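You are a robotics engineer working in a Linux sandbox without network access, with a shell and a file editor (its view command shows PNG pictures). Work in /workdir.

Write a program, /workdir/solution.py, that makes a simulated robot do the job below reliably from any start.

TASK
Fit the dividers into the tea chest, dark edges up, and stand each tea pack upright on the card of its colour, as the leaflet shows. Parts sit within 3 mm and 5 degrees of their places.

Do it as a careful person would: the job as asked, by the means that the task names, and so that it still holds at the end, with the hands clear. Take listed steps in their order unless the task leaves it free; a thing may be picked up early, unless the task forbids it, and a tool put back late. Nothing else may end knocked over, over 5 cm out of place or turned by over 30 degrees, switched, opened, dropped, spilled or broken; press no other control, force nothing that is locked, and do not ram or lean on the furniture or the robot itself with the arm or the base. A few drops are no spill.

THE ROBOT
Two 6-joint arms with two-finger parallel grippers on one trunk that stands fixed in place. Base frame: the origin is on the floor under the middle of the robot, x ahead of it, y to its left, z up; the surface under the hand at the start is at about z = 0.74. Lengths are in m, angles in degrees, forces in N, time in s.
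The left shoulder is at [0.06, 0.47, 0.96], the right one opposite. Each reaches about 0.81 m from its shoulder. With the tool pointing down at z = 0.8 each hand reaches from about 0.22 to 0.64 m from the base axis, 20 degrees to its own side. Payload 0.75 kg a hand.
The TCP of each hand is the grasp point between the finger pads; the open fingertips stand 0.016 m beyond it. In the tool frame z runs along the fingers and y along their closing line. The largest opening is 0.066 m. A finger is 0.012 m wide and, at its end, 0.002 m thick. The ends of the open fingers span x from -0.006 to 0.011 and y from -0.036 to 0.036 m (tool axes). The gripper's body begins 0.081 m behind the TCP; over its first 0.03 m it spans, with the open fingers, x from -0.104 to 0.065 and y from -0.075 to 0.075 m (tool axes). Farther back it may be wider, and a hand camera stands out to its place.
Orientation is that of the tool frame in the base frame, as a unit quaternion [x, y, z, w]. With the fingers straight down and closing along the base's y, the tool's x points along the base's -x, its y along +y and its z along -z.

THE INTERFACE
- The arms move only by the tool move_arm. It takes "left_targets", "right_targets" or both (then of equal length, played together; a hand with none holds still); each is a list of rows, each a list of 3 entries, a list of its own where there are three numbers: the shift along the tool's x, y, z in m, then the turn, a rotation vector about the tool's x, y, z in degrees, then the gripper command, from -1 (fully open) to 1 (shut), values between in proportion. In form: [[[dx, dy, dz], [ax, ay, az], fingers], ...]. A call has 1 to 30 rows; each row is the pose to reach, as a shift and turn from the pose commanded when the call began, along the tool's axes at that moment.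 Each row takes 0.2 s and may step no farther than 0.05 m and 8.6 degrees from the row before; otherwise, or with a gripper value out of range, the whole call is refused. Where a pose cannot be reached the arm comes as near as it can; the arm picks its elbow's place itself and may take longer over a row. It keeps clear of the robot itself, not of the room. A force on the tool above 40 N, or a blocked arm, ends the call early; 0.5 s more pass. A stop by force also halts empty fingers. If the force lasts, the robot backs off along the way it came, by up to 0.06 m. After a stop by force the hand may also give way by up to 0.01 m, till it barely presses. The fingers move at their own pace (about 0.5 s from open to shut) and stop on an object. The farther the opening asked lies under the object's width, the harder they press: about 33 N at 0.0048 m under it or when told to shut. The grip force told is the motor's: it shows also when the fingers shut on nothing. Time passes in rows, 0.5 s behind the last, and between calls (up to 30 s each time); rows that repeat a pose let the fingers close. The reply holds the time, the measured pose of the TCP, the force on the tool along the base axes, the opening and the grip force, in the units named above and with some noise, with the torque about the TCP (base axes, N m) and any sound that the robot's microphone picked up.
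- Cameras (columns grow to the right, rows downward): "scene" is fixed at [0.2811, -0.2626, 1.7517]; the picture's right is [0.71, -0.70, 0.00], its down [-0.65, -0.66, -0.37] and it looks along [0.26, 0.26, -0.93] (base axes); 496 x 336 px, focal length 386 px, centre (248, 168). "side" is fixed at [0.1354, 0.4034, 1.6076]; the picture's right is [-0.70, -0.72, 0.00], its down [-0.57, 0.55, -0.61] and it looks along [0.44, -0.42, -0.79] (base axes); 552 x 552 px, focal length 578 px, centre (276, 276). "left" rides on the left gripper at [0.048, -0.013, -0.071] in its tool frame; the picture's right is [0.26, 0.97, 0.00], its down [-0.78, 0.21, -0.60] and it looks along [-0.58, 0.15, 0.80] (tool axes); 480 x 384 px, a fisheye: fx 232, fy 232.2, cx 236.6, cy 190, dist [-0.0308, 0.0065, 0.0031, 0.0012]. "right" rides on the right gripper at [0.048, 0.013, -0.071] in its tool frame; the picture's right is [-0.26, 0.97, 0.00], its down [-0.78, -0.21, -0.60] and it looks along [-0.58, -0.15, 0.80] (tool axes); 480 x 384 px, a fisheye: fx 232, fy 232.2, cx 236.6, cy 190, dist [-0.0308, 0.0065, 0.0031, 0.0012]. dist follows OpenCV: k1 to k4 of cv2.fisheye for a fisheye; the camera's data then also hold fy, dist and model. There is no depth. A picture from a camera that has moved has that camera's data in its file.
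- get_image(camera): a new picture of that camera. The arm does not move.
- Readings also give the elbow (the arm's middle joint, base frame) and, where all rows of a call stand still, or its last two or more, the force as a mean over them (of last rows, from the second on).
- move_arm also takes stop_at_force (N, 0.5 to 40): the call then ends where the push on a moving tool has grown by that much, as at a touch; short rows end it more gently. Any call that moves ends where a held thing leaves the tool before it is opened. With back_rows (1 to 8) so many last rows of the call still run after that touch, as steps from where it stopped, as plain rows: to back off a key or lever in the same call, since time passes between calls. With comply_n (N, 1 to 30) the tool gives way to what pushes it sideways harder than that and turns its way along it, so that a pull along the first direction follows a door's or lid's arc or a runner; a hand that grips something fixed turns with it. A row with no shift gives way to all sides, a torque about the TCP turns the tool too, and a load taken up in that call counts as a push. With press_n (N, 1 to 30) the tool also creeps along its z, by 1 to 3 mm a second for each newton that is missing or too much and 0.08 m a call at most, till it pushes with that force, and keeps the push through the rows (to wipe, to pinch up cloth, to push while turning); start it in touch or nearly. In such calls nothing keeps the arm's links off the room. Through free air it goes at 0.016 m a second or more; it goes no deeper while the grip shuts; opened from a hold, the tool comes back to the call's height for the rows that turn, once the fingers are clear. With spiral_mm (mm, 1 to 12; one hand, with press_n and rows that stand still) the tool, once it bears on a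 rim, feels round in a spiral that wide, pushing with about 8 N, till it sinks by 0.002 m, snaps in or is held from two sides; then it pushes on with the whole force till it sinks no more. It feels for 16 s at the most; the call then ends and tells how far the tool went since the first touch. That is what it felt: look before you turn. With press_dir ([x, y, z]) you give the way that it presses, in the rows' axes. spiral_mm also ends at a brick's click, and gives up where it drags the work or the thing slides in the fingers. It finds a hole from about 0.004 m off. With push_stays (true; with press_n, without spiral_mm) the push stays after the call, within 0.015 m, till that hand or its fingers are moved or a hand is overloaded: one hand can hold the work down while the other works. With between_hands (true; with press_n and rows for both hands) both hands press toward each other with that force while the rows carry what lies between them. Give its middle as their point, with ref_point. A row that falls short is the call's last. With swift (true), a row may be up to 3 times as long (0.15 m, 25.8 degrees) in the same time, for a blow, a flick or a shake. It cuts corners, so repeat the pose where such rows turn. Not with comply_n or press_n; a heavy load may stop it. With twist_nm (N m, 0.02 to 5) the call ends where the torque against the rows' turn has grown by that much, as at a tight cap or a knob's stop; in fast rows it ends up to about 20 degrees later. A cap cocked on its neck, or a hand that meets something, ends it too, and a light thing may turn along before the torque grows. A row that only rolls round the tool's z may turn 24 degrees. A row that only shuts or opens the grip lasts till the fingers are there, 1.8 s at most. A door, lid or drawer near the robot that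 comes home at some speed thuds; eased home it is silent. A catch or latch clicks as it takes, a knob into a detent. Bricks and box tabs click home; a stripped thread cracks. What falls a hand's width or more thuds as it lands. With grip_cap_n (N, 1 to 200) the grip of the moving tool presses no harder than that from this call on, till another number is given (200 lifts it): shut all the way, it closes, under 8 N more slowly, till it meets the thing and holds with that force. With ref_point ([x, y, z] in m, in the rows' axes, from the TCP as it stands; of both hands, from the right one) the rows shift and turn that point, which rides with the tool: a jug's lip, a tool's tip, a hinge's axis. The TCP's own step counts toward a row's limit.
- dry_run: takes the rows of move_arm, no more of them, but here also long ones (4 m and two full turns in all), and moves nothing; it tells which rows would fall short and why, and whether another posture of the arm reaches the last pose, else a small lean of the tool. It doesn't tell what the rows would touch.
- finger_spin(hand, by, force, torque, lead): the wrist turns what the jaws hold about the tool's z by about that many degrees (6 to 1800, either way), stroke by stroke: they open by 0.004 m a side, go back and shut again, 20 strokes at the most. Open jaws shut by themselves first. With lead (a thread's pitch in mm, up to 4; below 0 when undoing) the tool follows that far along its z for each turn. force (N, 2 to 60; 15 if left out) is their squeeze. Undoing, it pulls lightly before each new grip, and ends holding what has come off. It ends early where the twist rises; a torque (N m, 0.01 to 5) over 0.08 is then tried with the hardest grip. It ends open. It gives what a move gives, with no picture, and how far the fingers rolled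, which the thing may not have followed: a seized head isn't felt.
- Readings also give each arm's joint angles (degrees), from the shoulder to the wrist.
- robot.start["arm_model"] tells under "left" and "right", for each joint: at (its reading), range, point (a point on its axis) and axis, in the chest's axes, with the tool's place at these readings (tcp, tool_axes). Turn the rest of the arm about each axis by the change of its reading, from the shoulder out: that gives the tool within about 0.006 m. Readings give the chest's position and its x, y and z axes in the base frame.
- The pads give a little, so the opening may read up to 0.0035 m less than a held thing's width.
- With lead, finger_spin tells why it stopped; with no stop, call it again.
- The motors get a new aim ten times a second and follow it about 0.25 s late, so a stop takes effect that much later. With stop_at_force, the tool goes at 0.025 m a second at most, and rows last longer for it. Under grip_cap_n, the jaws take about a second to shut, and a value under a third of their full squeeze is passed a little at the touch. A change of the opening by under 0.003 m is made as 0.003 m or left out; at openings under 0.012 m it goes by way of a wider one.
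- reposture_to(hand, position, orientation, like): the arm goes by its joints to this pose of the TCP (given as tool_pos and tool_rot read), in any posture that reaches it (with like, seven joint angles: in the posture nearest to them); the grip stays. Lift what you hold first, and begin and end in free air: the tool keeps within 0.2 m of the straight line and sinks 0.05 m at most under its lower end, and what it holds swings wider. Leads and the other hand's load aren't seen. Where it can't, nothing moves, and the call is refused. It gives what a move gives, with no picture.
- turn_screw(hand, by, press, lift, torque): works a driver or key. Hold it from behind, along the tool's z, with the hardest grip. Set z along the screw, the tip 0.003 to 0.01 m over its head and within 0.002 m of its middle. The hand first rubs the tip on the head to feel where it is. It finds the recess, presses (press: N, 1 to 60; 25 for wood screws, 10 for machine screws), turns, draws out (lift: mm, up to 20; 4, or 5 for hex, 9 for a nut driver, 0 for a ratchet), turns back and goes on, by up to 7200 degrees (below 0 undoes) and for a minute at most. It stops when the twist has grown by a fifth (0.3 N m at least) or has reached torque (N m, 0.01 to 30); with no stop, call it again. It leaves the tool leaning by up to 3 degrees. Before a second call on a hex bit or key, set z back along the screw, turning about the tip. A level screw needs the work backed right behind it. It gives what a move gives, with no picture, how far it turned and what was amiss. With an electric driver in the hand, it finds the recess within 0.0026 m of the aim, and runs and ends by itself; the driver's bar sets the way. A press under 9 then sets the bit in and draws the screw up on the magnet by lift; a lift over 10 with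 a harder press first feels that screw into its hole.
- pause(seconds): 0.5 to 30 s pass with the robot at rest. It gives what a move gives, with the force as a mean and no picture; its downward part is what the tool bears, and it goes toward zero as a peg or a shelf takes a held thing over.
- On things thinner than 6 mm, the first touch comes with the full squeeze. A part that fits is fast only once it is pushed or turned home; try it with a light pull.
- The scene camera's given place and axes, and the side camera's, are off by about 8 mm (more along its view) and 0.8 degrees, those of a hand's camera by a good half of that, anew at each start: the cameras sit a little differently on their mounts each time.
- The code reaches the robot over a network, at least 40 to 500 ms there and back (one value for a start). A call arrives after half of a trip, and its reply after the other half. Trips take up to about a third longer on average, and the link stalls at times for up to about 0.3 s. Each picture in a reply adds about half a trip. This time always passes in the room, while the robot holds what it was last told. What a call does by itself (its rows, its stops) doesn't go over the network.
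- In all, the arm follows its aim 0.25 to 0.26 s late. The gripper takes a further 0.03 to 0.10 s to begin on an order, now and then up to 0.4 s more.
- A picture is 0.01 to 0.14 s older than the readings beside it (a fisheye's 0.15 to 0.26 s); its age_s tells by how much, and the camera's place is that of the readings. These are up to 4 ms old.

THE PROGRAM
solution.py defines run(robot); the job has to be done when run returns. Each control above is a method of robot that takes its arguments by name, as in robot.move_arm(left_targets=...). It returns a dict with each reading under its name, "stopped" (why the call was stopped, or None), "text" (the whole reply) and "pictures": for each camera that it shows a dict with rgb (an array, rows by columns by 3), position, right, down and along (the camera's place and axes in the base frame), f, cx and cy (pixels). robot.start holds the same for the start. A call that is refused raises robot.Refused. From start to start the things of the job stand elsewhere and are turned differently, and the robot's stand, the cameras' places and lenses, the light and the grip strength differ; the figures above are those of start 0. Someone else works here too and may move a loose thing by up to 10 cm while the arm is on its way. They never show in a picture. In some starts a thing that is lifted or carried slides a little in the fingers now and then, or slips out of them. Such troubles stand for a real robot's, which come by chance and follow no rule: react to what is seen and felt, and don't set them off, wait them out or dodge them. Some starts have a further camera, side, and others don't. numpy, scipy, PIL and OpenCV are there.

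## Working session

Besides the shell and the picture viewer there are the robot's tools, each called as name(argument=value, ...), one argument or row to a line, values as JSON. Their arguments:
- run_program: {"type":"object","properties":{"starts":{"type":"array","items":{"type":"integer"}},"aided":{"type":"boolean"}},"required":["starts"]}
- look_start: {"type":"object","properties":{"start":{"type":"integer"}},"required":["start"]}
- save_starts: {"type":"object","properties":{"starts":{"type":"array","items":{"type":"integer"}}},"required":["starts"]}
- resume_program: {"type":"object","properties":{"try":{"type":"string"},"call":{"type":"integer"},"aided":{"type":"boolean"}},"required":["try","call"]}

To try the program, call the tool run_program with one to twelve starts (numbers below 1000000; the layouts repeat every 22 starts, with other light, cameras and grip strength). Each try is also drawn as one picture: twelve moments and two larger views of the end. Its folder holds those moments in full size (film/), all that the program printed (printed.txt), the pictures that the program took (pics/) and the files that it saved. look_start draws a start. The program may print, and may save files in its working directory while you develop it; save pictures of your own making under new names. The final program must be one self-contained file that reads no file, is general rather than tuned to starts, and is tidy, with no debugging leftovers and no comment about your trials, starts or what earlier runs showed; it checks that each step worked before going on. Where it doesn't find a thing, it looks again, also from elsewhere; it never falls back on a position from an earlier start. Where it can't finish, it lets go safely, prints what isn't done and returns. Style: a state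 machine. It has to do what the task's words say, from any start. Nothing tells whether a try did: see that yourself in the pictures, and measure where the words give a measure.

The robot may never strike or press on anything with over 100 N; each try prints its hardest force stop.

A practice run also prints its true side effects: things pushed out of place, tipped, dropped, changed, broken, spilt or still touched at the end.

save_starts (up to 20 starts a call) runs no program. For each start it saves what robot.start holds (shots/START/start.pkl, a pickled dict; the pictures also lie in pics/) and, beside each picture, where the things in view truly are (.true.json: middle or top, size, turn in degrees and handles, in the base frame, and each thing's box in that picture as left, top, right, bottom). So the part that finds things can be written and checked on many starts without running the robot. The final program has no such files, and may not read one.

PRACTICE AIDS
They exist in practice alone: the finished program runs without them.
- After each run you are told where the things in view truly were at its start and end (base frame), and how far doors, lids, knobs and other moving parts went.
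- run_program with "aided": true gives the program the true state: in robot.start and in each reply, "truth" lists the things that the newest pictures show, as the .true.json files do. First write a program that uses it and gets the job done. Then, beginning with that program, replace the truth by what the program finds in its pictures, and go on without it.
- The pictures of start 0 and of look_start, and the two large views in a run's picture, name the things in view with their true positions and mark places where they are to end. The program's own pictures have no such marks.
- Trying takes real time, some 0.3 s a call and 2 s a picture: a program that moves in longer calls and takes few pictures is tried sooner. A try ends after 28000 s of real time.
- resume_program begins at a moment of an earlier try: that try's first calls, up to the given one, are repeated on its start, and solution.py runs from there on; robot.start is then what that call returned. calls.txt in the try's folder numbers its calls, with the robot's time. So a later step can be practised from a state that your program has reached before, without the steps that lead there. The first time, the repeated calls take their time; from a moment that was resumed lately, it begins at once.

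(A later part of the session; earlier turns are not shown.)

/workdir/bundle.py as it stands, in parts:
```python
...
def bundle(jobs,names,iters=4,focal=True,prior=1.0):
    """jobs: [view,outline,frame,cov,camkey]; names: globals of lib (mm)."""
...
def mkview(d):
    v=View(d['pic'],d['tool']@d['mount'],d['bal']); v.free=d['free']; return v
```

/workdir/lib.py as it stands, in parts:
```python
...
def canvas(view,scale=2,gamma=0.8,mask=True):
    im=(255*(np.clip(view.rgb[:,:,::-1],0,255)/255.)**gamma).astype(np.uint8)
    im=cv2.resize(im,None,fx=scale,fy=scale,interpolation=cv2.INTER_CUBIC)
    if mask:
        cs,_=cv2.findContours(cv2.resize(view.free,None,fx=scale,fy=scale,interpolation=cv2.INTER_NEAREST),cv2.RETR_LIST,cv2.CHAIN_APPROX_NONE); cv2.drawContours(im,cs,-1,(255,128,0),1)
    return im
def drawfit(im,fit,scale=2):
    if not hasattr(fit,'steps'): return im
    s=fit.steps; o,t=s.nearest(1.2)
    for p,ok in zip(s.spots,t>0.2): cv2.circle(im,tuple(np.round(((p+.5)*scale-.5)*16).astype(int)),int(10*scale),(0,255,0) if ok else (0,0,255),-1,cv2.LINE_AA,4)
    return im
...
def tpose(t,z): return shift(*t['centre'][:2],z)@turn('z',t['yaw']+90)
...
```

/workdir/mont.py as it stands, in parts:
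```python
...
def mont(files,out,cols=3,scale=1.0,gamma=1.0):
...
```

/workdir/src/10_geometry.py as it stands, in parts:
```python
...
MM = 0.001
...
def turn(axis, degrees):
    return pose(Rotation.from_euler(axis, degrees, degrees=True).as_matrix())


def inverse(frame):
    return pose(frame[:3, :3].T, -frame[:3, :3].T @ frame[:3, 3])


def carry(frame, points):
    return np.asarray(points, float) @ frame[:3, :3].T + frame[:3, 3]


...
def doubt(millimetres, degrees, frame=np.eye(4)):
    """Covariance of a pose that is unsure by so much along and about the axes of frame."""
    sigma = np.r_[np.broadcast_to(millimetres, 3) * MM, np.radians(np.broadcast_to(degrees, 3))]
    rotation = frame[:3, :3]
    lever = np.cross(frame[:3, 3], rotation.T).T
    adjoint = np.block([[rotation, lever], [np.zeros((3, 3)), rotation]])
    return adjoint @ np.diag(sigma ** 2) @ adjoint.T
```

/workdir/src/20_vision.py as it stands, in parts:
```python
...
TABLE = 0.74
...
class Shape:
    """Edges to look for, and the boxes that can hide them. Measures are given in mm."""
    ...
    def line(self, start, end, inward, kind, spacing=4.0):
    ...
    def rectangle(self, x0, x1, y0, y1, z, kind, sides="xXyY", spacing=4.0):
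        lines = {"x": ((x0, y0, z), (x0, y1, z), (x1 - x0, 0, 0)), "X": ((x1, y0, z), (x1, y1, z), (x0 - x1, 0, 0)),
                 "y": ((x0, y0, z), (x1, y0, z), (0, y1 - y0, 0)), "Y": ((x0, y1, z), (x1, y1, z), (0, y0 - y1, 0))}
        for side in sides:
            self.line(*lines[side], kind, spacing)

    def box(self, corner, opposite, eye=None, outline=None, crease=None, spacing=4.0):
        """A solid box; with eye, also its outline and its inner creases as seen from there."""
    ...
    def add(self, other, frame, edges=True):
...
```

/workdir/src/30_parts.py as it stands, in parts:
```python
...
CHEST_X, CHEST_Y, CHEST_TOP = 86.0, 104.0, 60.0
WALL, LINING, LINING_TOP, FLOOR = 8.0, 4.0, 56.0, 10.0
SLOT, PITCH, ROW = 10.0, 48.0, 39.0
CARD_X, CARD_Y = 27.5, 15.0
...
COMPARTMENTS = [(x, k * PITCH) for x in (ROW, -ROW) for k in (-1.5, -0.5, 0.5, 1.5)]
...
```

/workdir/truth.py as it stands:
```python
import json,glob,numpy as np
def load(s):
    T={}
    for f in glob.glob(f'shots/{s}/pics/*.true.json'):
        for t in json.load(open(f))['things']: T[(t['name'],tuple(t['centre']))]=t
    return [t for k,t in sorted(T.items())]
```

```bash
cd /workdir && cat src/30_parts.py src/40_arm.py devtail.py
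```

```text
# ---------------------------------------------------------------- the parts (mm)

CHEST_X, CHEST_Y, CHEST_TOP = 86.0, 104.0, 60.0
WALL, LINING, LINING_TOP, FLOOR = 8.0, 4.0, 56.0, 10.0
SLOT, PITCH, ROW = 10.0, 48.0, 39.0
CARD_X, CARD_Y = 27.5, 15.0
LONG, SHORT, THICKNESS, DIVIDER_TOP, NOTCH = 191.0, 155.0, 8.0, 46.0, 9.0
PACK = np.array([65.0, 35.0, 82.0])
HOLDER_X, HOLDER_Y, HOLDER_FLOOR, HOLDER_TOP, RAIL = 110.0, 60.0, 6.0, 18.0, 10.0
HOLDER_SLOTS = (-90.0, -30.0, 30.0, 90.0)
TRAY_FLOOR = 4.0
COMPARTMENTS = [(x, k * PITCH) for x in (ROW, -ROW) for k in (-1.5, -0.5, 0.5, 1.5)]
COLOURS = [*HUES, "white", "black"]

FINGER_PARTS = (
    [(8.3, 0, 16), (-1.5, 0, 15), (8.3, 1.5, 16), (17, 4, -27), (17, 20.5, -27), (-17, 4, -27), (-17, 20.5, -27)],
    [(17, 4, -27), (-17, 4, -27), (19, 36, -30), (-18, 36, -30), (23, 42, -42), (-23, 42, -42),
     (25, 34, -62), (-30, 34, -62), (25, 6, -62), (-30, 6, -62)])


def finger_shape(opening):
    shape = Shape()
    for sign in (-1, 1):
        def corner(x, y, z):
            return x, sign * (opening / MM / 2 + y), z
        shape.line(corner(7.0, -0.05, 14.8), corner(-0.7, -0.1, 14.7), (0, sign, -1), "finger", 1.5)
        shape.line(corner(-1.19, -0.1, 14.72), corner(-22.68, 5.96, -44.0), (0.2, sign, 0), "finger", 3.0)
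        shape.line(corner(8.27, 1.34, 16.0), corner(16.67, 19.89, -26.0), (-1, 0, 0), "finger", 3.0)
    return shape


def chest_shape(eye):
    shape = Shape()
    shape.box((-CHEST_X, -CHEST_Y, 0), (CHEST_X, CHEST_Y, CHEST_TOP), eye, "dark")
    shape.boxes = []
    shape.box((-CHEST_X, -CHEST_Y, 0), (CHEST_X, CHEST_Y, FLOOR))
    for angle in (0, 90, 180, 270):
        deep, wide, slots = (CHEST_Y, CHEST_X, [0]) if angle % 180 else (CHEST_X, CHEST_Y, [-PITCH, 0, PITCH])
        side, face = Shape(), deep - WALL - LINING
        side.box((deep - WALL, -wide, 0), (deep, wide, CHEST_TOP))
        ends = [WALL + LINING - wide, *(y + s * SLOT / 2 for y in slots for s in (-1, 1)), wide - WALL - LINING]
        for start, end in zip(ends[::2], ends[1::2]):
            side.box((face, start, 0), (deep - WALL, end, LINING_TOP))
            side.rectangle(face, deep - WALL, start, end, LINING_TOP, "light", "xX")
        for y in slots:
            for sign in (-1, 1):
                edge = y + sign * SLOT / 2
                side.line((face, edge, FLOOR), (face, edge, LINING_TOP), (0, sign, 0), "light", 6.0)
                side.line((face, edge, LINING_TOP), (deep - WALL, edge, LINING_TOP), (0, sign, 0), "light")
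        shape.add(side, turn("z", angle))
    for x, y in COMPARTMENTS:
        shape.rectangle(x - CARD_X, x + CARD_X, y - CARD_Y, y + CARD_Y, FLOOR + 0.3, "light", spacing=6.0)
    return shape


def divider_shape(length, eye=None):
    """A divider standing dark edge up: the long one notched on top, a short one underneath."""
    shape, half, side = Shape(), length / 2, THICKNESS / 2
    notches = (-PITCH, 0, PITCH) if length == LONG else (0,)
    ends = [-half, *(x + s * NOTCH / 2 for x in notches for s in (-1, 1)), half]
    heights = (0, DIVIDER_TOP / 2) if length == LONG else (DIVIDER_TOP / 2, DIVIDER_TOP)
    shape.box((-half, -side, heights[0]), (half, side, heights[1]))
    for start, end in zip(ends[::2], ends[1::2]):
        shape.box((start, -side, 0), (end, side, DIVIDER_TOP))
        strip = start + 0.5, end - 0.5, 0.5 - side, side - 0.5, DIVIDER_TOP + 0.2, "strip"
        shape.rectangle(*strip, "yY", 2.5)
        shape.rectangle(*strip, "xX", 1.2)
    if eye is not None:
        near = np.copysign(side, eye[1])
        if abs(eye[1]) > (side + 4) * MM:
            shape.line((-half, near, 0), (half, near, 0), (0, 0, 1), "wood")
            for sign in (-1, 1):
                y = -near if sign * eye[0] > half * MM else near
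                shape.line((sign * half, y, 0), (sign * half, y, DIVIDER_TOP), (-sign, -np.sign(y), 0), "wood")
    return shape


def holder_shape(eye=None):
    shape = Shape()
    shape.box((-HOLDER_X, -HOLDER_Y, 0), (HOLDER_X, HOLDER_Y, HOLDER_FLOOR))
    shape.rectangle(-HOLDER_X, HOLDER_X, RAIL - HOLDER_Y, HOLDER_Y - RAIL, HOLDER_FLOOR, "light", "xX", 3.0)
    ends = [-HOLDER_X, *(x + s * SLOT / 2 for x in HOLDER_SLOTS for s in (-1, 1)), HOLDER_X]
    for sign in (-1, 1):
        for start, end in zip(ends[::2], ends[1::2]):
            inner, outer = sign * (HOLDER_Y - RAIL), sign * HOLDER_Y
            shape.box((start, inner, 0), (end, outer, HOLDER_TOP))
            shape.rectangle(start, end, inner, outer, HOLDER_TOP, "light", spacing=3.0)
    return shape


def pack_shape(colour, eye=None):
    shape = Shape()
    shape.box(PACK * (-0.5, -0.5, 0), PACK * (0.5, 0.5, 1), eye, colour, colour + " crease", 2.5)
    return shape


def patch(half_x, half_y, z, band=None, at=(0, 0)):
    """Points that fill a level rectangle, or only a band along its border."""
    points = grid((-half_x, half_x, -half_y, half_y), z, 2.0).reshape(-1, 3)
    if band:
        points = points[(abs(points[:, 0]) > half_x - band) | (abs(points[:, 1]) > half_y - band)]
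    return (points + (*at, 0)) * MM


def chest_layers():
    return [("brown", 0.8, patch(CHEST_X, CHEST_Y, CHEST_TOP, 12)),
            ("brown", -0.8, patch(CHEST_X + 14, CHEST_Y + 14, CHEST_TOP, 12)),
            ("cool", 1.0, patch(CHEST_X - 16, CHEST_Y - 16, FLOOR)),
            ("table", -0.5, patch(CHEST_X, CHEST_Y, FLOOR))]


def holder_layers():
    return [("wood", 0.5, patch(HOLDER_X, HOLDER_Y, HOLDER_TOP)),
            ("wood", 0.5, patch(HOLDER_X, HOLDER_Y, HOLDER_TOP, 12)),
            ("wood", -0.8, patch(HOLDER_X + 24, HOLDER_Y + 24, HOLDER_TOP, 20))]


def pack_layers(colour, size=PACK):
    half_x, half_y, height = size * (0.5, 0.5, 1)
    body = 0.0 if colour == "white" else 0.3
    return [(colour, 1 - body, patch(half_x, half_y, height, 8)),
            (colour, body, patch(half_x, half_y, 0.3 * height)),
            (colour, -0.8, patch(half_x + 10, half_y + 10, height, 8))]


# ---------------------------------------------------------------- the arms

FULL_OPENING = 0.066
TIP = 16.0
DOWN = turn("y", 180)
JOINTS = [0, 1, 3, 4, 5, 6]


class Setback(Exception):
    """A step did not work out; the state machine decides how to go on."""


def leaning(degrees):
    """The tool pointing down, its wrist tipped toward the camera's side."""
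    return turn("y", -degrees) @ DOWN


class Linkage:
    """Forward and inverse kinematics of one arm."""

    def __init__(self, start, side):
        model, base = start["arm_model"][side], np.array(start["chest position"])
        self.zero = np.array(model["at"])[JOINTS]
        self.limits = np.array(model["range"])[JOINTS]
        self.points = np.array(model["point"])[JOINTS] + base
        self.axes = unit(np.array(model["axis"])[JOINTS])
        self.tool = pose(orthonormal(model["tool_axes"]), model["tcp"] + base)
        self.wrist = carry(inverse(self.tool), self.points[4])
        self.span = np.linalg.norm(self.points[[1, 4]] - self.points[2], axis=1).sum()

    def forward(self, angles):
        frame, points, axes = np.eye(4), [], []
        rotations = Rotation.from_rotvec(self.axes * (angles - self.zero)[:, None], degrees=True).as_matrix()
        for point, axis, rotation in zip(self.points, self.axes, rotations):
            points.append(carry(frame, point))
            axes.append(frame[:3, :3] @ axis)
            frame = frame @ pose(rotation, point - rotation @ point)
        frame = frame @ self.tool
        return frame, np.radians(np.hstack([np.cross(axes, frame[:3, 3] - points), axes])).T

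    def solve(self, target, angles):
        for _ in range(25):
            frame, jacobian = self.forward(angles)
            error = np.r_[target[:3, 3] - frame[:3, 3], to_vector(target @ inverse(frame))[3:]]
            if abs(error).max() < 1e-6:
                break
            step = np.linalg.solve(jacobian.T @ jacobian + 1e-9 * np.eye(6), jacobian.T @ error)
            angles = angles + step * min(1.0, 25.0 / abs(step).max())
        return angles

    def stretch(self, target):
        return np.linalg.norm(carry(target, self.wrist) - self.points[1]) / self.span

    def reaches(self, target, stretch=0.975):
        if self.stretch(target) > stretch:
            return False
        angles = self.solve(target, self.zero)
        margin = 100 * (1 - stretch)
        inside = (angles > self.limits[:, 0] + margin) & (angles < self.limits[:, 1] - margin)
        return inside.all() and gap(self.forward(angles)[0], target)[0] < MM


class Arm:
    """One arm with its gripper and camera.

    Each joint trails its command by a lag that depends on the way it last turned. The lags are
    learnt from the readings and added to the commands, so that the tool arrives where it is sent.
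    """

    def __init__(self, robot, side):
        self.robot, self.side = robot, side
        self.sign = 1 if side == "left" else -1
        self.linkage = Linkage(robot.start, side)
        self.angles = self.linkage.zero
        self.note(robot.start)
        self.command, self.opening = self.tool, FULL_OPENING
        self.lag = np.array([[0.3, 1.2, 0.3, 0.15, 0.2, 0.25], [-0.3, -0.3, -0.5, -0.15, -0.1, -0.25]])
        self.told_mount = inverse(self.tool) @ View.told_place(robot.start["pictures"][side])
        self.mount, self.balance = self.told_mount, None

    def note(self, reply):
        rotation = Rotation.from_quat(reply[f"{self.side}_tool_rot"]).as_matrix()
        self.tool = pose(rotation, reply[f"{self.side}_tool_pos"])
        self.angles = self.linkage.solve(self.tool, np.array(reply[f"{self.side}_joint angles"])[JOINTS])
        self.width = reply[f"{self.side}_width"]

    def send(self, commands, **options):
        """Play commanded poses; returns why the robot stopped early, if it did."""
        fingers = float(np.clip(1 - 2 * self.opening / FULL_OPENING, -1, 1))
        for first in range(0, len(commands), 30):
            batch = commands[first:first + 30]
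            steps = [to_vector(inverse(self.command) @ command) for command in batch]
            rows = [[step[:3].tolist(), np.degrees(step[3:]).tolist(), fingers] for step in steps]
            reply = self.robot.move_arm(**{f"{self.side}_targets": rows}, **options)
            self.note(reply)
            self.command = batch[-1]
            if reply["stopped"] or "out of reach" in reply["text"]:
                self.command = self.tool
                return reply["stopped"] or "out of reach"
        return None

    def move(self, *targets, pace=30.0, free=True):
        """Go through the targets in straight lines, at pace mm a row."""
        commands, start, angles, way = [self.command], self.tool, self.angles, np.zeros(6)
        for target in targets:
            distance, angle = gap(start, target)
            count = int(max(distance / MM / pace, angle / min(7.0, pace / 3))) + 1
            for share in np.arange(1, count + 1) / count:
                between = blend(start, target, share)
                following = self.linkage.solve(between, angles)
                way = np.sign(following - angles) * (abs(following - angles) * count > 0.025)
                angles = following
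                lag = self.lag.mean(0) + way * (self.lag[1] - self.lag[0]) / 2
                last, command = commands[-1], self.linkage.forward(angles - lag)[0]
                parts = int(max(np.divide(gap(last, command), (0.048, 8.3)))) + 1
                commands += [blend(last, command, part / parts) for part in range(1, parts + 1)]
            start = target
        stopped = self.send(commands[1:] + commands[-1:])
        if stopped:
            raise Setback(f"the {self.side} arm stopped: {stopped}")
        if free:
            for joint in np.flatnonzero(way):
                self.lag[int(way[joint] > 0), joint] += 0.85 * np.clip(self.angles[joint] - angles[joint], -1, 1)

    def settle(self, target, tolerance=1.0, points=((0, 0, 0),), tries=3):
        """Correct until the points of the tool frame are within tolerance mm of their target."""
        for _ in range(tries):
            if np.linalg.norm(carry(self.tool, points) - carry(target, points), axis=1).max() < tolerance * MM:
                return
            self.move(target)

    def grip(self, opening, force=None):
        self.opening = opening
        self.send([self.command] * 2, **({"grip_cap_n": force} if force else {}))

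    def reposture(self, target):
        """Go to a pose by the joints, which also makes the commanded pose known."""
        like = np.zeros(7)
        like[JOINTS] = self.linkage.solve(target, self.angles)
        self.note(self.robot.reposture_to(hand=self.side, position=target[:3, 3].tolist(), like=like.tolist(),
                                          orientation=Rotation.from_matrix(target[:3, :3]).as_quat().tolist()))
        self.command = target

    def picture(self):
        return self.robot.get_image(camera=self.side)["pictures"][self.side]

    def look(self):
        picture = self.picture()
        self.tool = View.told_place(picture) @ inverse(self.told_mount)
        self.angles = self.linkage.solve(self.tool, self.angles)
        view = View(picture, self.tool @ self.mount, self.balance)
        self.balance = view.balance
        for sign in (-1, 1):
            for part in FINGER_PARTS:
                view.cover((np.array(part) * MM + (0, self.width / 2, 0)) * (1, sign, 1), self.tool)
        return view

    def calibrate(self):
        """Find how the camera sits on its mount from the outline of the fingers."""
        frame, covariance, quality = np.eye(4), doubt((4, 4, 8), 0.45, self.told_mount), []
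        for opening in (0.035, 0.014, FULL_OPENING):
            self.grip(opening)
            view = View(self.picture(), self.told_mount, np.ones(3))
            fit = Fit(view, lambda eye: finger_shape(self.width), frame, covariance)
            frame, covariance = fit.frame, fit.covariance
            quality.append(fit.quality)
        self.mount = inverse(frame) @ self.told_mount
        return min(quality) > 0.7


# ---- development recorder
import pickle as _pickle, traceback as _tb
class _Rec:
    def __init__(s,r):
        s.r=r; s.start=r.start; s.Refused=r.Refused; s.log=[('start',{},s.slim(r.start))]
    def slim(s,rep):
        rep=dict(rep); rep['pictures']={k:{**d,'rgb':cv2.imencode('.png',d['rgb'])[1]} for k,d in rep.get('pictures',{}).items()}; return rep
    def __getattr__(s,name):
        def call(**kw):
            try: rep=getattr(s.r,name)(**kw)
            except s.r.Refused as e:
                s.log.append((name,kw,str(e))); raise
            s.log.append((name,kw,s.slim(rep))); return rep
        return call
_run=run
def run(robot):
    global REC
    REC=_Rec(robot); np.set_printoptions(suppress=True,linewidth=200,precision=2)
    try: _run(REC)
    finally: _pickle.dump(REC.log,open('log.pkl','wb'))
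```

```bash
cd /workdir && cat lib.py replay.py bundle.py t_dims.py exp1.py; ls runs* tries* 2>/dev/null | head -30
```

```text
# dev: load the sources into one namespace
import glob as _g, pickle, sys, time, json
for _f in sorted(_g.glob('/workdir/src/[1-8]*.py')): exec(compile(open(_f).read(),_f,'exec'))
from mont import mont
np.set_printoptions(suppress=True,linewidth=200,precision=2)
def fmt(T):
    x=to_vector(T); return f"{(x[:3]*1000).round(1)} {np.degrees(x[3:]).round(2)}"
def canvas(view,scale=2,gamma=0.8,mask=True):
    im=(255*(np.clip(view.rgb[:,:,::-1],0,255)/255.)**gamma).astype(np.uint8)
    im=cv2.resize(im,None,fx=scale,fy=scale,interpolation=cv2.INTER_CUBIC)
    if mask:
        cs,_=cv2.findContours(cv2.resize(view.free,None,fx=scale,fy=scale,interpolation=cv2.INTER_NEAREST),cv2.RETR_LIST,cv2.CHAIN_APPROX_NONE); cv2.drawContours(im,cs,-1,(255,128,0),1)
    return im
def drawfit(im,fit,scale=2):
    if not hasattr(fit,'steps'): return im
    s=fit.steps; o,t=s.nearest(1.2)
    for p,ok in zip(s.spots,t>0.2): cv2.circle(im,tuple(np.round(((p+.5)*scale-.5)*16).astype(int)),int(10*scale),(0,255,0) if ok else (0,0,255),-1,cv2.LINE_AA,4)
    return im
def drawbox(im,view,T,size,scale=2,col=(0,255,0)):
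    x,y,z=np.array(size)*(.5,.5,1)*MM; c=np.array([(-x,-y,z),(x,-y,z),(x,y,z),(-x,y,z),(-x,-y,z)])
    P=np.vstack([np.linspace(a,b,10) for a,b in zip(c,c[1:])])
    cv2.polylines(im,[np.round(((view.pixels(P,T)+.5)*scale-.5)*16).astype(np.int32)],False,col,1,cv2.LINE_AA,4); return im
def tpose(t,z): return shift(*t['centre'][:2],z)@turn('z',t['yaw']+90)
def loadlog(run):
    L=pickle.load(open(_g.glob(f'/workdir/runs/{run}/log.pkl')[0],'rb'))
    for n,kw,rep in L:
        if isinstance(rep,dict):
            for d in rep['pictures'].values(): d['rgb']=cv2.imdecode(d['rgb'],1)
    return L
"""Re-run a try's own program on its recorded replies, with hooks."""
import lib, glob, re
from lib import np
class Done(BaseException): pass
class Replay:
    class Refused(Exception): pass
    def __init__(s,run):
        s.log=lib.loadlog(run); s.start=s.log[0][2]; s.i=0; s.truth={}; s.time=0
    def __getattr__(s,name):
        def call(**kw):
            s.i+=1
            if s.i>=len(s.log): raise Done('end')
            n,k,rep=s.log[s.i]
            if n!=name: raise Done(f'diverged at {s.i}')
            if isinstance(rep,str): raise s.Refused(rep)
            s.time=rep.get('time',s.time)
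            return rep
        return call
def load(run):
    f=glob.glob(f'/workdir/runs/{run}/solution.py')[0]; ns={'__name__':'sol'}
    exec(compile(open(f).read().split('# ---- development recorder')[0],f,'exec'),ns); return ns,Replay(run)
def play(ns,rob):
    try: ns['run'](rob)
    except Done as e: print('replay:',e)
import lib
from lib import *
from scipy.spatial import cKDTree
def bundle(jobs,names,iters=4,focal=True,prior=1.0):
    """jobs: [view,outline,frame,cov,camkey]; names: globals of lib (mm)."""
    cams=sorted({j[4] for j in jobs}); n=len(names)+len(cams)
    for it in range(iters):
        H=np.eye(n)*prior; g=np.zeros(n); Q=[];RR=[]; fits=[]
        if not focal: H[len(names):,len(names):]*=1e9
        for j in jobs:
            v,outline,F,C,key=j; f=Fit(v,outline,F,C); fits.append(f)
            if f.count<60 or f.quality<0.5: continue
            s=f.steps; o,t=s.nearest(1.5); eye=carry(inverse(f.frame),v.place[:3,3]); S=outline(eye); d,idx=cKDTree(S.points).query(s.points); t=t*(d<1e-6)
            px=v.pixels(s.points,f.frame); A=np.zeros((s.count,n))
            for k,nm in enumerate(names):
                v0=getattr(lib,nm)
                for e in(1e-4,-1e-4):
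                    setattr(lib,nm,v0+e); P=outline(eye).points; setattr(lib,nm,v0)
                    if len(P)==len(S.points): A[:,k]=((v.pixels(P[idx],f.frame)-v.pixels(S.points[idx],f.frame))*s.normal).sum(1)/e; break
            A[:,len(names)+cams.index(key)]=((px-v.centre)*s.normal).sum(1)/100
            E=s.effect; I=np.linalg.inv(E.T@(E*t[:,None])+np.eye(6)*0.1); B=A.T@(E*t[:,None])
            H+=A.T@(A*t[:,None])-B@I@B.T; g+=A.T@(t*o)-B@I@(E.T@(t*o)); Q.append(f.quality); RR.append(np.median(abs(o[t>0.1])))
        x=np.linalg.solve(H,g)*1.3
        for k,nm in enumerate(names): setattr(lib,nm,getattr(lib,nm)+x[k])
        for v,key in {id(j[0]):(j[0],j[4]) for j in jobs}.values(): v.focal=v.focal*(1+x[len(names)+cams.index(key)]/100)
        if it in(0,iters-1): print(len(Q),'q %.3f r %.3f'%(np.mean(Q),np.mean(RR)),{nm:round(float(getattr(lib,nm)),2) for nm in names},np.array(list({j[4]:j[0].focal[0] for j in jobs}.values())))
    return fits
def mkview(d):
    v=View(d['pic'],d['tool']@d['mount'],d['bal']); v.free=d['free']; return v
from bundle import *
import truth
V=pickle.load(open('views.pkl','rb')); jobs=[]; meta=[]
for i,d in enumerate(V):
    if i%9<5: continue
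    T={t['name']:t for t in truth.load(d['start'])}; W=tpose(T['tea chest'],TABLE)
    jobs.append([mkview(d),chest_shape,W,doubt(10,3,inverse(W)@d['tool']),(d['start'],d['side'])]); meta.append((d,W))
fits=bundle(jobs,'CHEST_X CHEST_Y CHEST_TOP WALL LINING LINING_TOP FLOOR SLOT ROW CARD_X CARD_Y'.split(),8)
for f,(d,W) in zip(fits,meta): print(d['start'],d['side'],f.count,'%.2f'%f.quality,fmt(inverse(W)@f.frame))
mont([drawfit(canvas(j[0]),f) for j,f in list(zip(jobs,fits))[1::4][:6]],'v/m.png',3,0.66)

def tp(T,n,z): return shift(z=z-T[n][2,3])@T[n]
def run(robot):
    L,R=Arm(robot,'left'),Arm(robot,'right')
    for A in(L,R): A.park=shift(0.22,A.sign*0.62,1.0)@DOWN; A.reposture(A.park)
    v=View(robot.get_image(camera='scene')['pictures']['scene']); T={}
    T['tea chest']=search(v,chest_layers(),TABLE,BENCH,range(-90,90,3))[0]
    v.cover(np.array([(x,y,z) for x in(-.086,.086) for y in(-.104,.104) for z in(0,.06)]),T['tea chest'])
    T['divider holder']=search(v,holder_layers(),TABLE+.004,BENCH,range(-90,90,3))[0]
    T['purple tea pack']=search(v,pack_layers('purple'),TABLE+.004,BENCH,range(-90,90,10))[0]
    def visit(A,F,offs):
        for dx,dy,z,yaw,lean in offs:
            G=F@shift(dx,dy,z)@turn('z',yaw)@leaning(lean)
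            while not A.linkage.reaches(G): G=shift(*(unit(A.linkage.points[1,:2]-G[:2,3])*0.01))@G
            A.move(G); A.settle(G,0.5,tries=4); A.look()
    C=tp(T,'tea chest',0.8)
    for A in(L,R):
        A.move(shift(0.33,A.sign*0.25,0.92)@turn('z',-A.sign*60)@DOWN); A.calibrate()
        s=A.sign
        if s>0: visit(A,tp(T,'divider holder',0.796),[(-0.05,0,0.12,0,0),(-0.06,0.02,0.07,-90,5),(-0.09,0.02,0.04,-90,0),(-0.03,0.02,0.04,-90,10),(-0.05,0,0.1,-45,5)])
        else: visit(A,tp(T,'purple tea pack',0.826),[(0.04,0,0.14,0,0),(0,0,0.06,0,0),(0.09,0,0.06,0,15),(0.09,-0.08,0.05,0,15),(0.05,0.05,0.1,30,10)])
        visit(A,C,[(-0.04,s*0.05,0.13,-s*30,5),(-0.04,s*0.02,0.06,0,10),(-0.03,s*0.05,0.05,-s*80,10),(-0.05,s*0.05,0.13,-s*50,0)])
        A.move(A.park)
runs:
003_start10
004_start1
005_start1
006_start11
006_start18
006_start8
007_start0
007_start1
007_start10
007_start11
007_start13
007_start2
007_start3
007_start4
007_start5
007_start6
007_start7
007_start9
008_start0
009_start11
009_start2
009_start9
010_start11
011_start1
011_start11
```

View /workdir/start0/pics/000_scene.png

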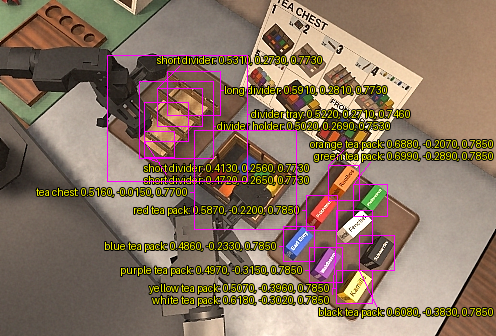

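```bash
cd /workdir && cat truth.py mont.py t_collect.py; python3 - <<'E'
import pickle,cv2,numpy as np
from mont import mont
V=pickle.load(open('views.pkl','rb'))
mont([cv2.resize(V[i]['pic']['rgb'][:,:,::-1],None,fx=2,fy=2,interpolation=cv2.INTER_CUBIC) for i in (2,6,7,11)],'v/m.png',2,1.0)
E
```

```text
import json,glob,numpy as np
def load(s):
    T={}
    for f in glob.glob(f'shots/{s}/pics/*.true.json'):
        for t in json.load(open(f))['things']: T[(t['name'],tuple(t['centre']))]=t
    return [t for k,t in sorted(T.items())]
import cv2,sys,numpy as np,glob,os
def mont(files,out,cols=3,scale=1.0,gamma=1.0):
    ims=[]
    for f in files:
        im=cv2.imread(f) if isinstance(f,str) else f
        if gamma!=1: im=(255*(im/255.)**gamma).astype(np.uint8)
        im=cv2.resize(im,None,fx=scale,fy=scale,interpolation=cv2.INTER_CUBIC)
        if isinstance(f,str): cv2.putText(im,os.path.basename(f)[:-4],(3,16),0,0.55,(0,255,255),1)
        ims.append(im)
    H=max(i.shape[0] for i in ims); W=max(i.shape[1] for i in ims)
    ims=[cv2.copyMakeBorder(i,0,H-i.shape[0],0,W-i.shape[1],cv2.BORDER_CONSTANT) for i in ims]
    while len(ims)%cols: ims.append(ims[0]*0)
    cv2.imwrite(out,np.vstack([np.hstack(ims[i:i+cols]) for i in range(0,len(ims),cols)]))
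if __name__=='__main__':
    mont(sys.argv[4:],sys.argv[1],int(sys.argv[2]),float(sys.argv[3]))
from lib import *
import replay,glob
out=[]
for r in sorted(glob.glob('runs/00[89]_*')):
    ns,rob=replay.load(r[5:]); A=ns['Arm']; look=A.look; move=A.move; E=[]
    def lk(s):
        v=look(s); out.append(dict(start=int(r.split('start')[1]),side=s.side,pic=rob.log[rob.i][2]['pictures'][s.side],tool=s.tool,mount=s.mount,bal=s.balance,free=v.free,q=s.angles)); E.append('|'); return v
    def mv(s,*t,**k):
        move(s,*t,**k); d,a=gap(s.tool,t[-1]); E.append('%.1f'%(d*1000))
    A.look=lk; A.move=mv; replay.play(ns,rob); print(r,' '.join(E))
pickle.dump(out,open('views.pkl','wb'))
```

View /workdir/v/m.png

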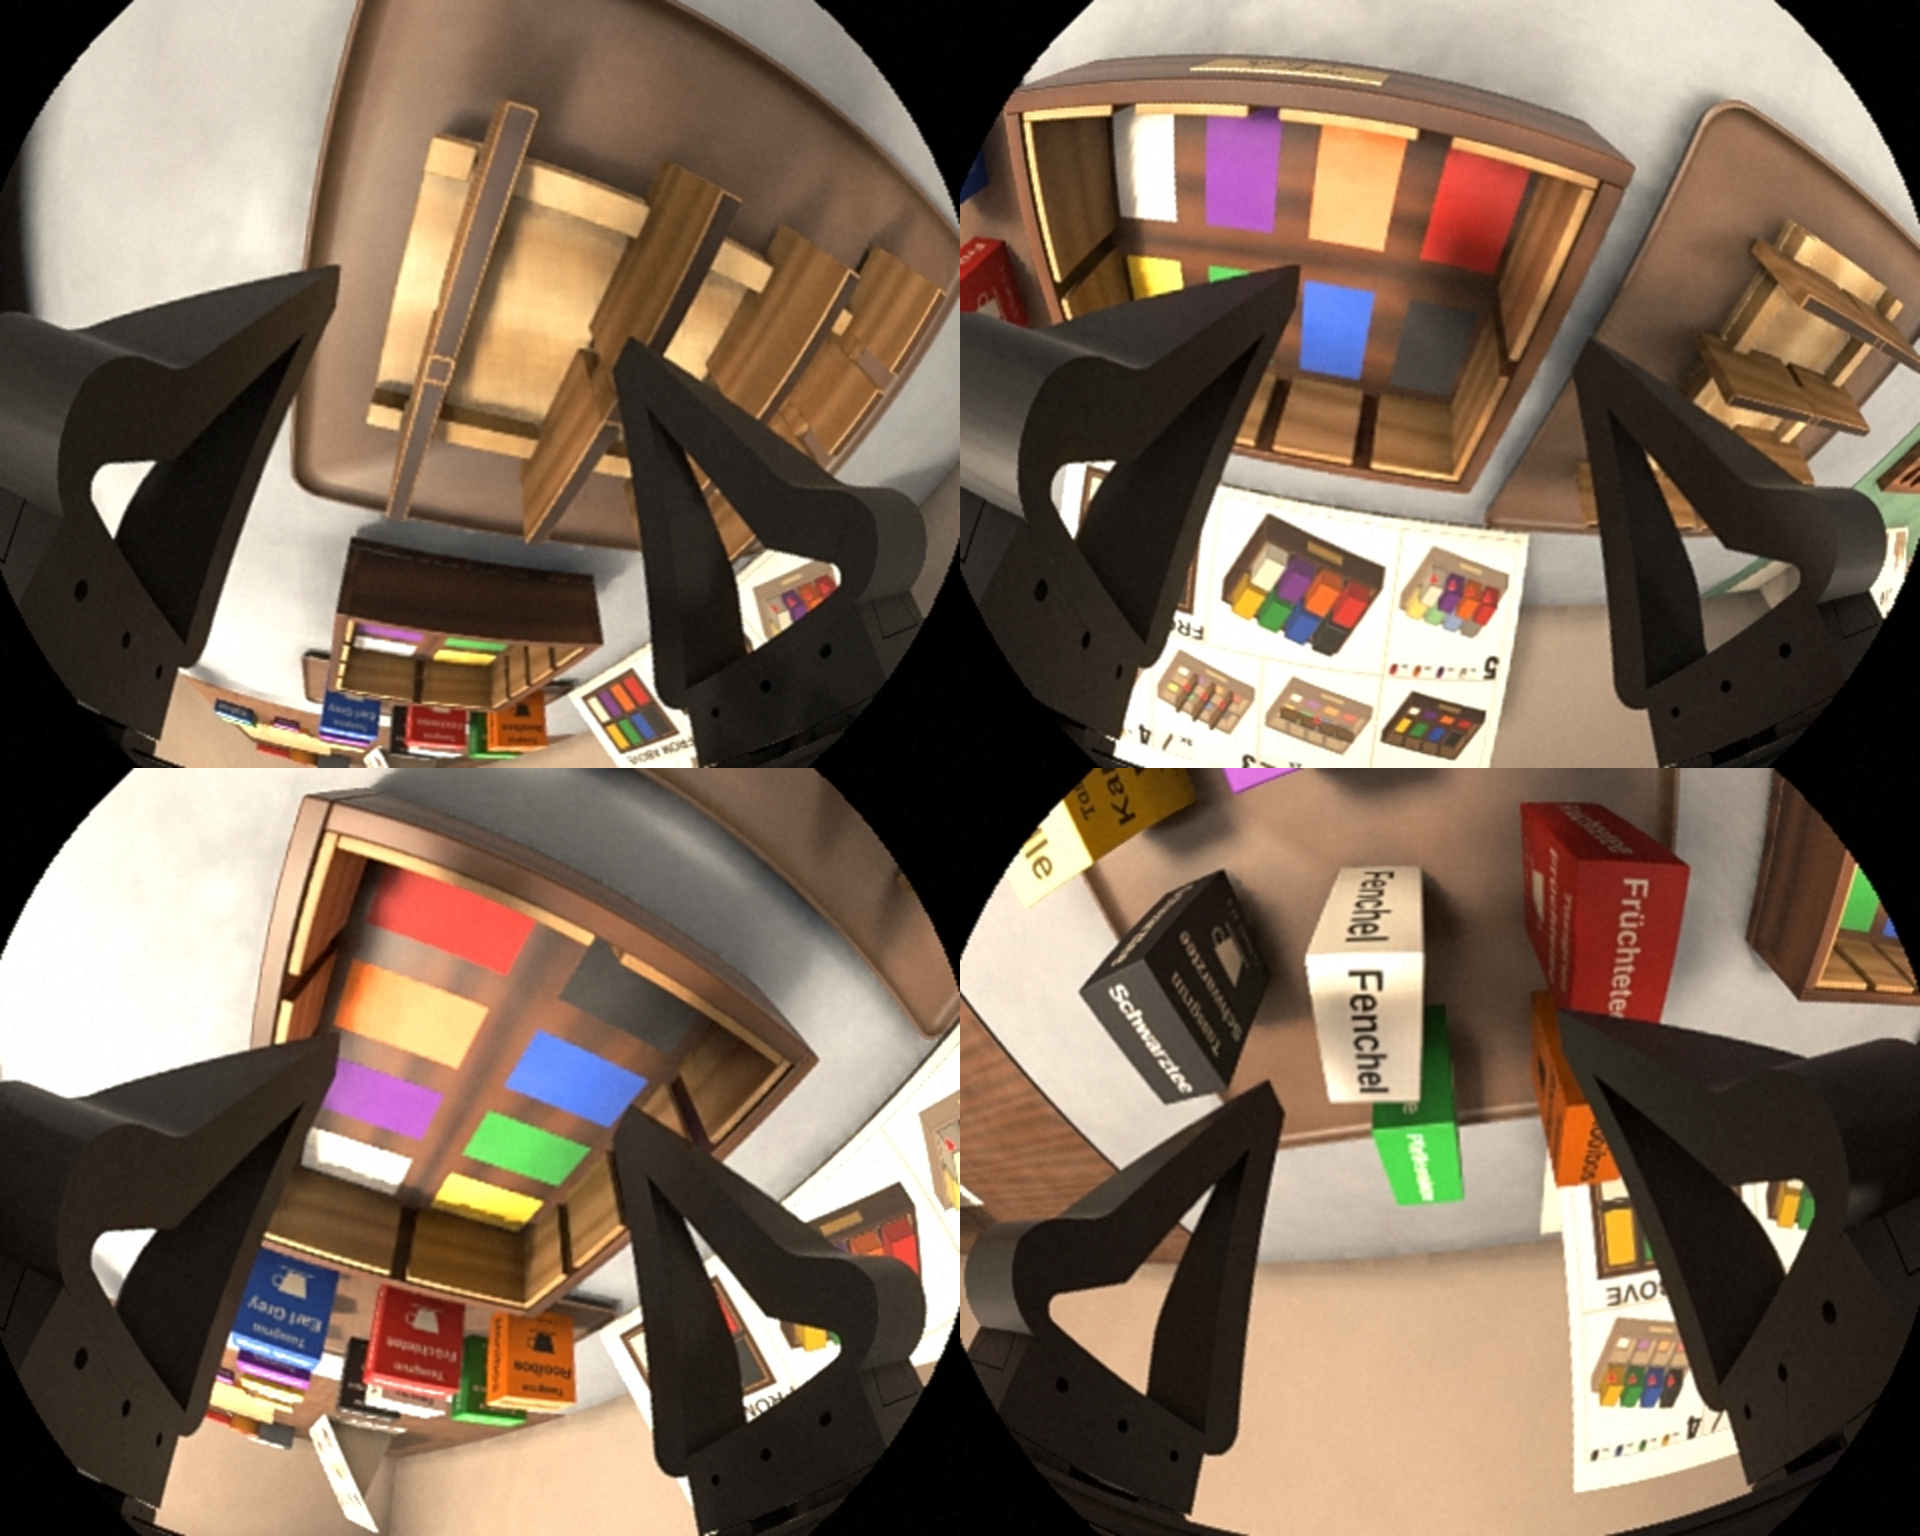

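```bash
cd /workdir && python3 - <<'E'
import pickle,cv2,numpy as np
from mont import mont
V=pickle.load(open('views.pkl','rb'))
def crop(i,x,y,w=100,h=80): return cv2.resize((255*(V[i]['pic']['rgb'][y:y+h,x:x+w,::-1]/255.)**0.7).astype(np.uint8),None,fx=7,fy=7,interpolation=cv2.INTER_CUBIC)
mont([crop(6,250,35),crop(7,115,0),crop(7,320,110),crop(11,380,50)],'v/m.png',2,1.0)
E
```

```text
(no output)
```

View /workdir/v/m.png

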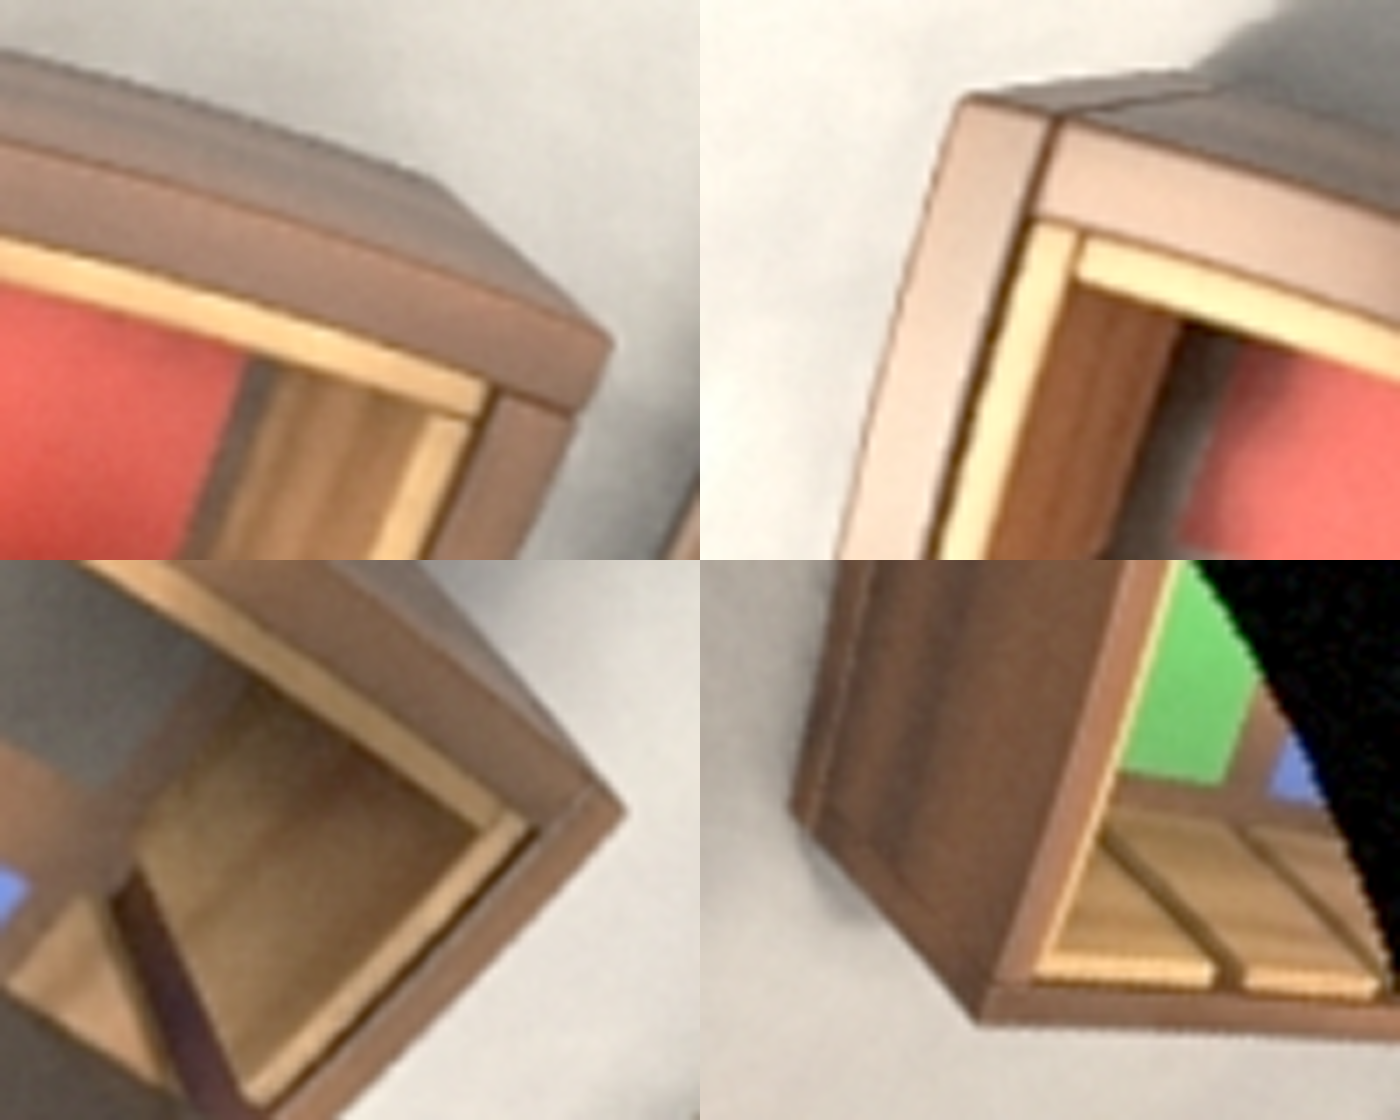

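```bash
cd /workdir && cat > t_dims2.py <<'E'
from bundle import *
import truth
lib.FRONT_TOP=57.; lib.SIDE_TOP=55.; lib.BACK_TOP=57.; lib.LINING_TOP=54.; lib.LT2=54.; lib.FLOOR=8.; lib.SLOT=9.3; lib.CARD_X=28.; lib.CARD_Y=16.; lib.LIN2=4.; lib.SLOT2=9.3; lib.W2=8.; lib.BOT=0.
exec('''
def cs(eye):
    shape = Shape()
    shape.box((-CHEST_X, -CHEST_Y, BOT), (CHEST_X, CHEST_Y, FLOOR))
    for angle in (0, 90, 180, 270):
        deep, wide, slots = (CHEST_Y, CHEST_X, [0]) if angle % 180 else (CHEST_X, CHEST_Y, [-PITCH, 0, PITCH])
        top={0:BACK_TOP,180:FRONT_TOP}.get(angle,SIDE_TOP); lt,lin,slot,wall=(LT2,LIN2,SLOT2,W2) if angle%180 else (LINING_TOP,LINING,SLOT,WALL)
        side, face = Shape(), deep - wall - lin
        side.box((deep - wall, -wide, BOT), (deep, wide, top))
        e=carry(turn("z",-angle),eye)/MM
        z=BOT if e[0]>deep else top
        side.line((deep,-wide+9,z),(deep,wide-9,z),(-1,0,0),"dark")
        ends = [WALL + LINING - wide, *(y + s * slot / 2 for y in slots for s in (-1, 1)), wide - WALL - LINING]
        for start, end in zip(ends[::2], ends[1::2]):
            side.box((face, start, 0), (deep - wall, end, lt))
            side.rectangle(face, deep - wall, start, end, lt, "light", "xX")
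        for y in slots:
            for sign in (-1, 1):
                edge = y + sign * slot / 2
                side.line((face, edge, FLOOR), (face, edge, lt), (0, sign, 0), "light", 6.0)
                side.line((face, edge, lt), (deep - wall, edge, lt), (0, sign, 0), "light")
        shape.add(side, turn("z", angle))
    for x, y in COMPARTMENTS:
        shape.rectangle(x - CARD_X, x + CARD_X, y - CARD_Y, y + CARD_Y, FLOOR + 0.3, "light", spacing=6.0)
    return shape
''',lib.__dict__)
V=pickle.load(open('views.pkl','rb')); jobs=[]; meta=[]
for i,d in enumerate(V):
    if i%9<5: continue
    T={t['name']:t for t in truth.load(d['start'])}; W=tpose(T['tea chest'],TABLE)
    jobs.append([mkview(d),lib.cs,W,doubt(10,3,inverse(W)@d['tool']),(d['start'],d['side'])]); meta.append((d,W))
fits=bundle(jobs,'CHEST_X CHEST_Y FRONT_TOP BACK_TOP SIDE_TOP WALL W2 LINING LIN2 LINING_TOP LT2 SLOT SLOT2 BOT CARD_X CARD_Y'.split(),8,focal=False,prior=0.3)
print(T['tea chest'])
mont([drawfit(canvas(j[0]),f) for j,f in list(zip(jobs,fits))[1:3]],'v/m.png',2,1)
E
python3 t_dims2.py
```

```text
32 q 0.868 r 0.243 {'CHEST_X': 85.98, 'CHEST_Y': 104.48, 'FRONT_TOP': 57.11, 'BACK_TOP': 56.34, 'SIDE_TOP': 54.85, 'WALL': 7.79, 'W2': 8.65, 'LINING': 3.93, 'LIN2': 3.58, 'LINING_TOP': 54.27, 'LT2': 54.58, 'SLOT': 9.28, 'SLOT2': 9.25, 'BOT': 2.06, 'CARD_X': 28.31, 'CARD_Y': 16.28} [232. 232. 232. 232. 232. 232. 232. 232.]
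32 q 0.877 r 0.153 {'CHEST_X': 86.0, 'CHEST_Y': 104.56, 'FRONT_TOP': 56.91, 'BACK_TOP': 56.45, 'SIDE_TOP': 53.73, 'WALL': 7.84, 'W2': 8.79, 'LINING': 3.95, 'LIN2': 3.57, 'LINING_TOP': 54.21, 'LT2': 54.54, 'SLOT': 9.29, 'SLOT2': 9.26, 'BOT': 2.03, 'CARD_X': 28.26, 'CARD_Y': 16.22} [232. 232. 232. 232. 232. 232. 232. 232.]
{'name': 'tea chest', 'centre': [0.509, 0.015, 0.77], 'size': [0.208, 0.172, 0.06], 'yaw': -93.0, 'tilt': 0, 'foot_top_z': [0.74, 0.8], 'box': [-1, 21, 153, 157]}
```

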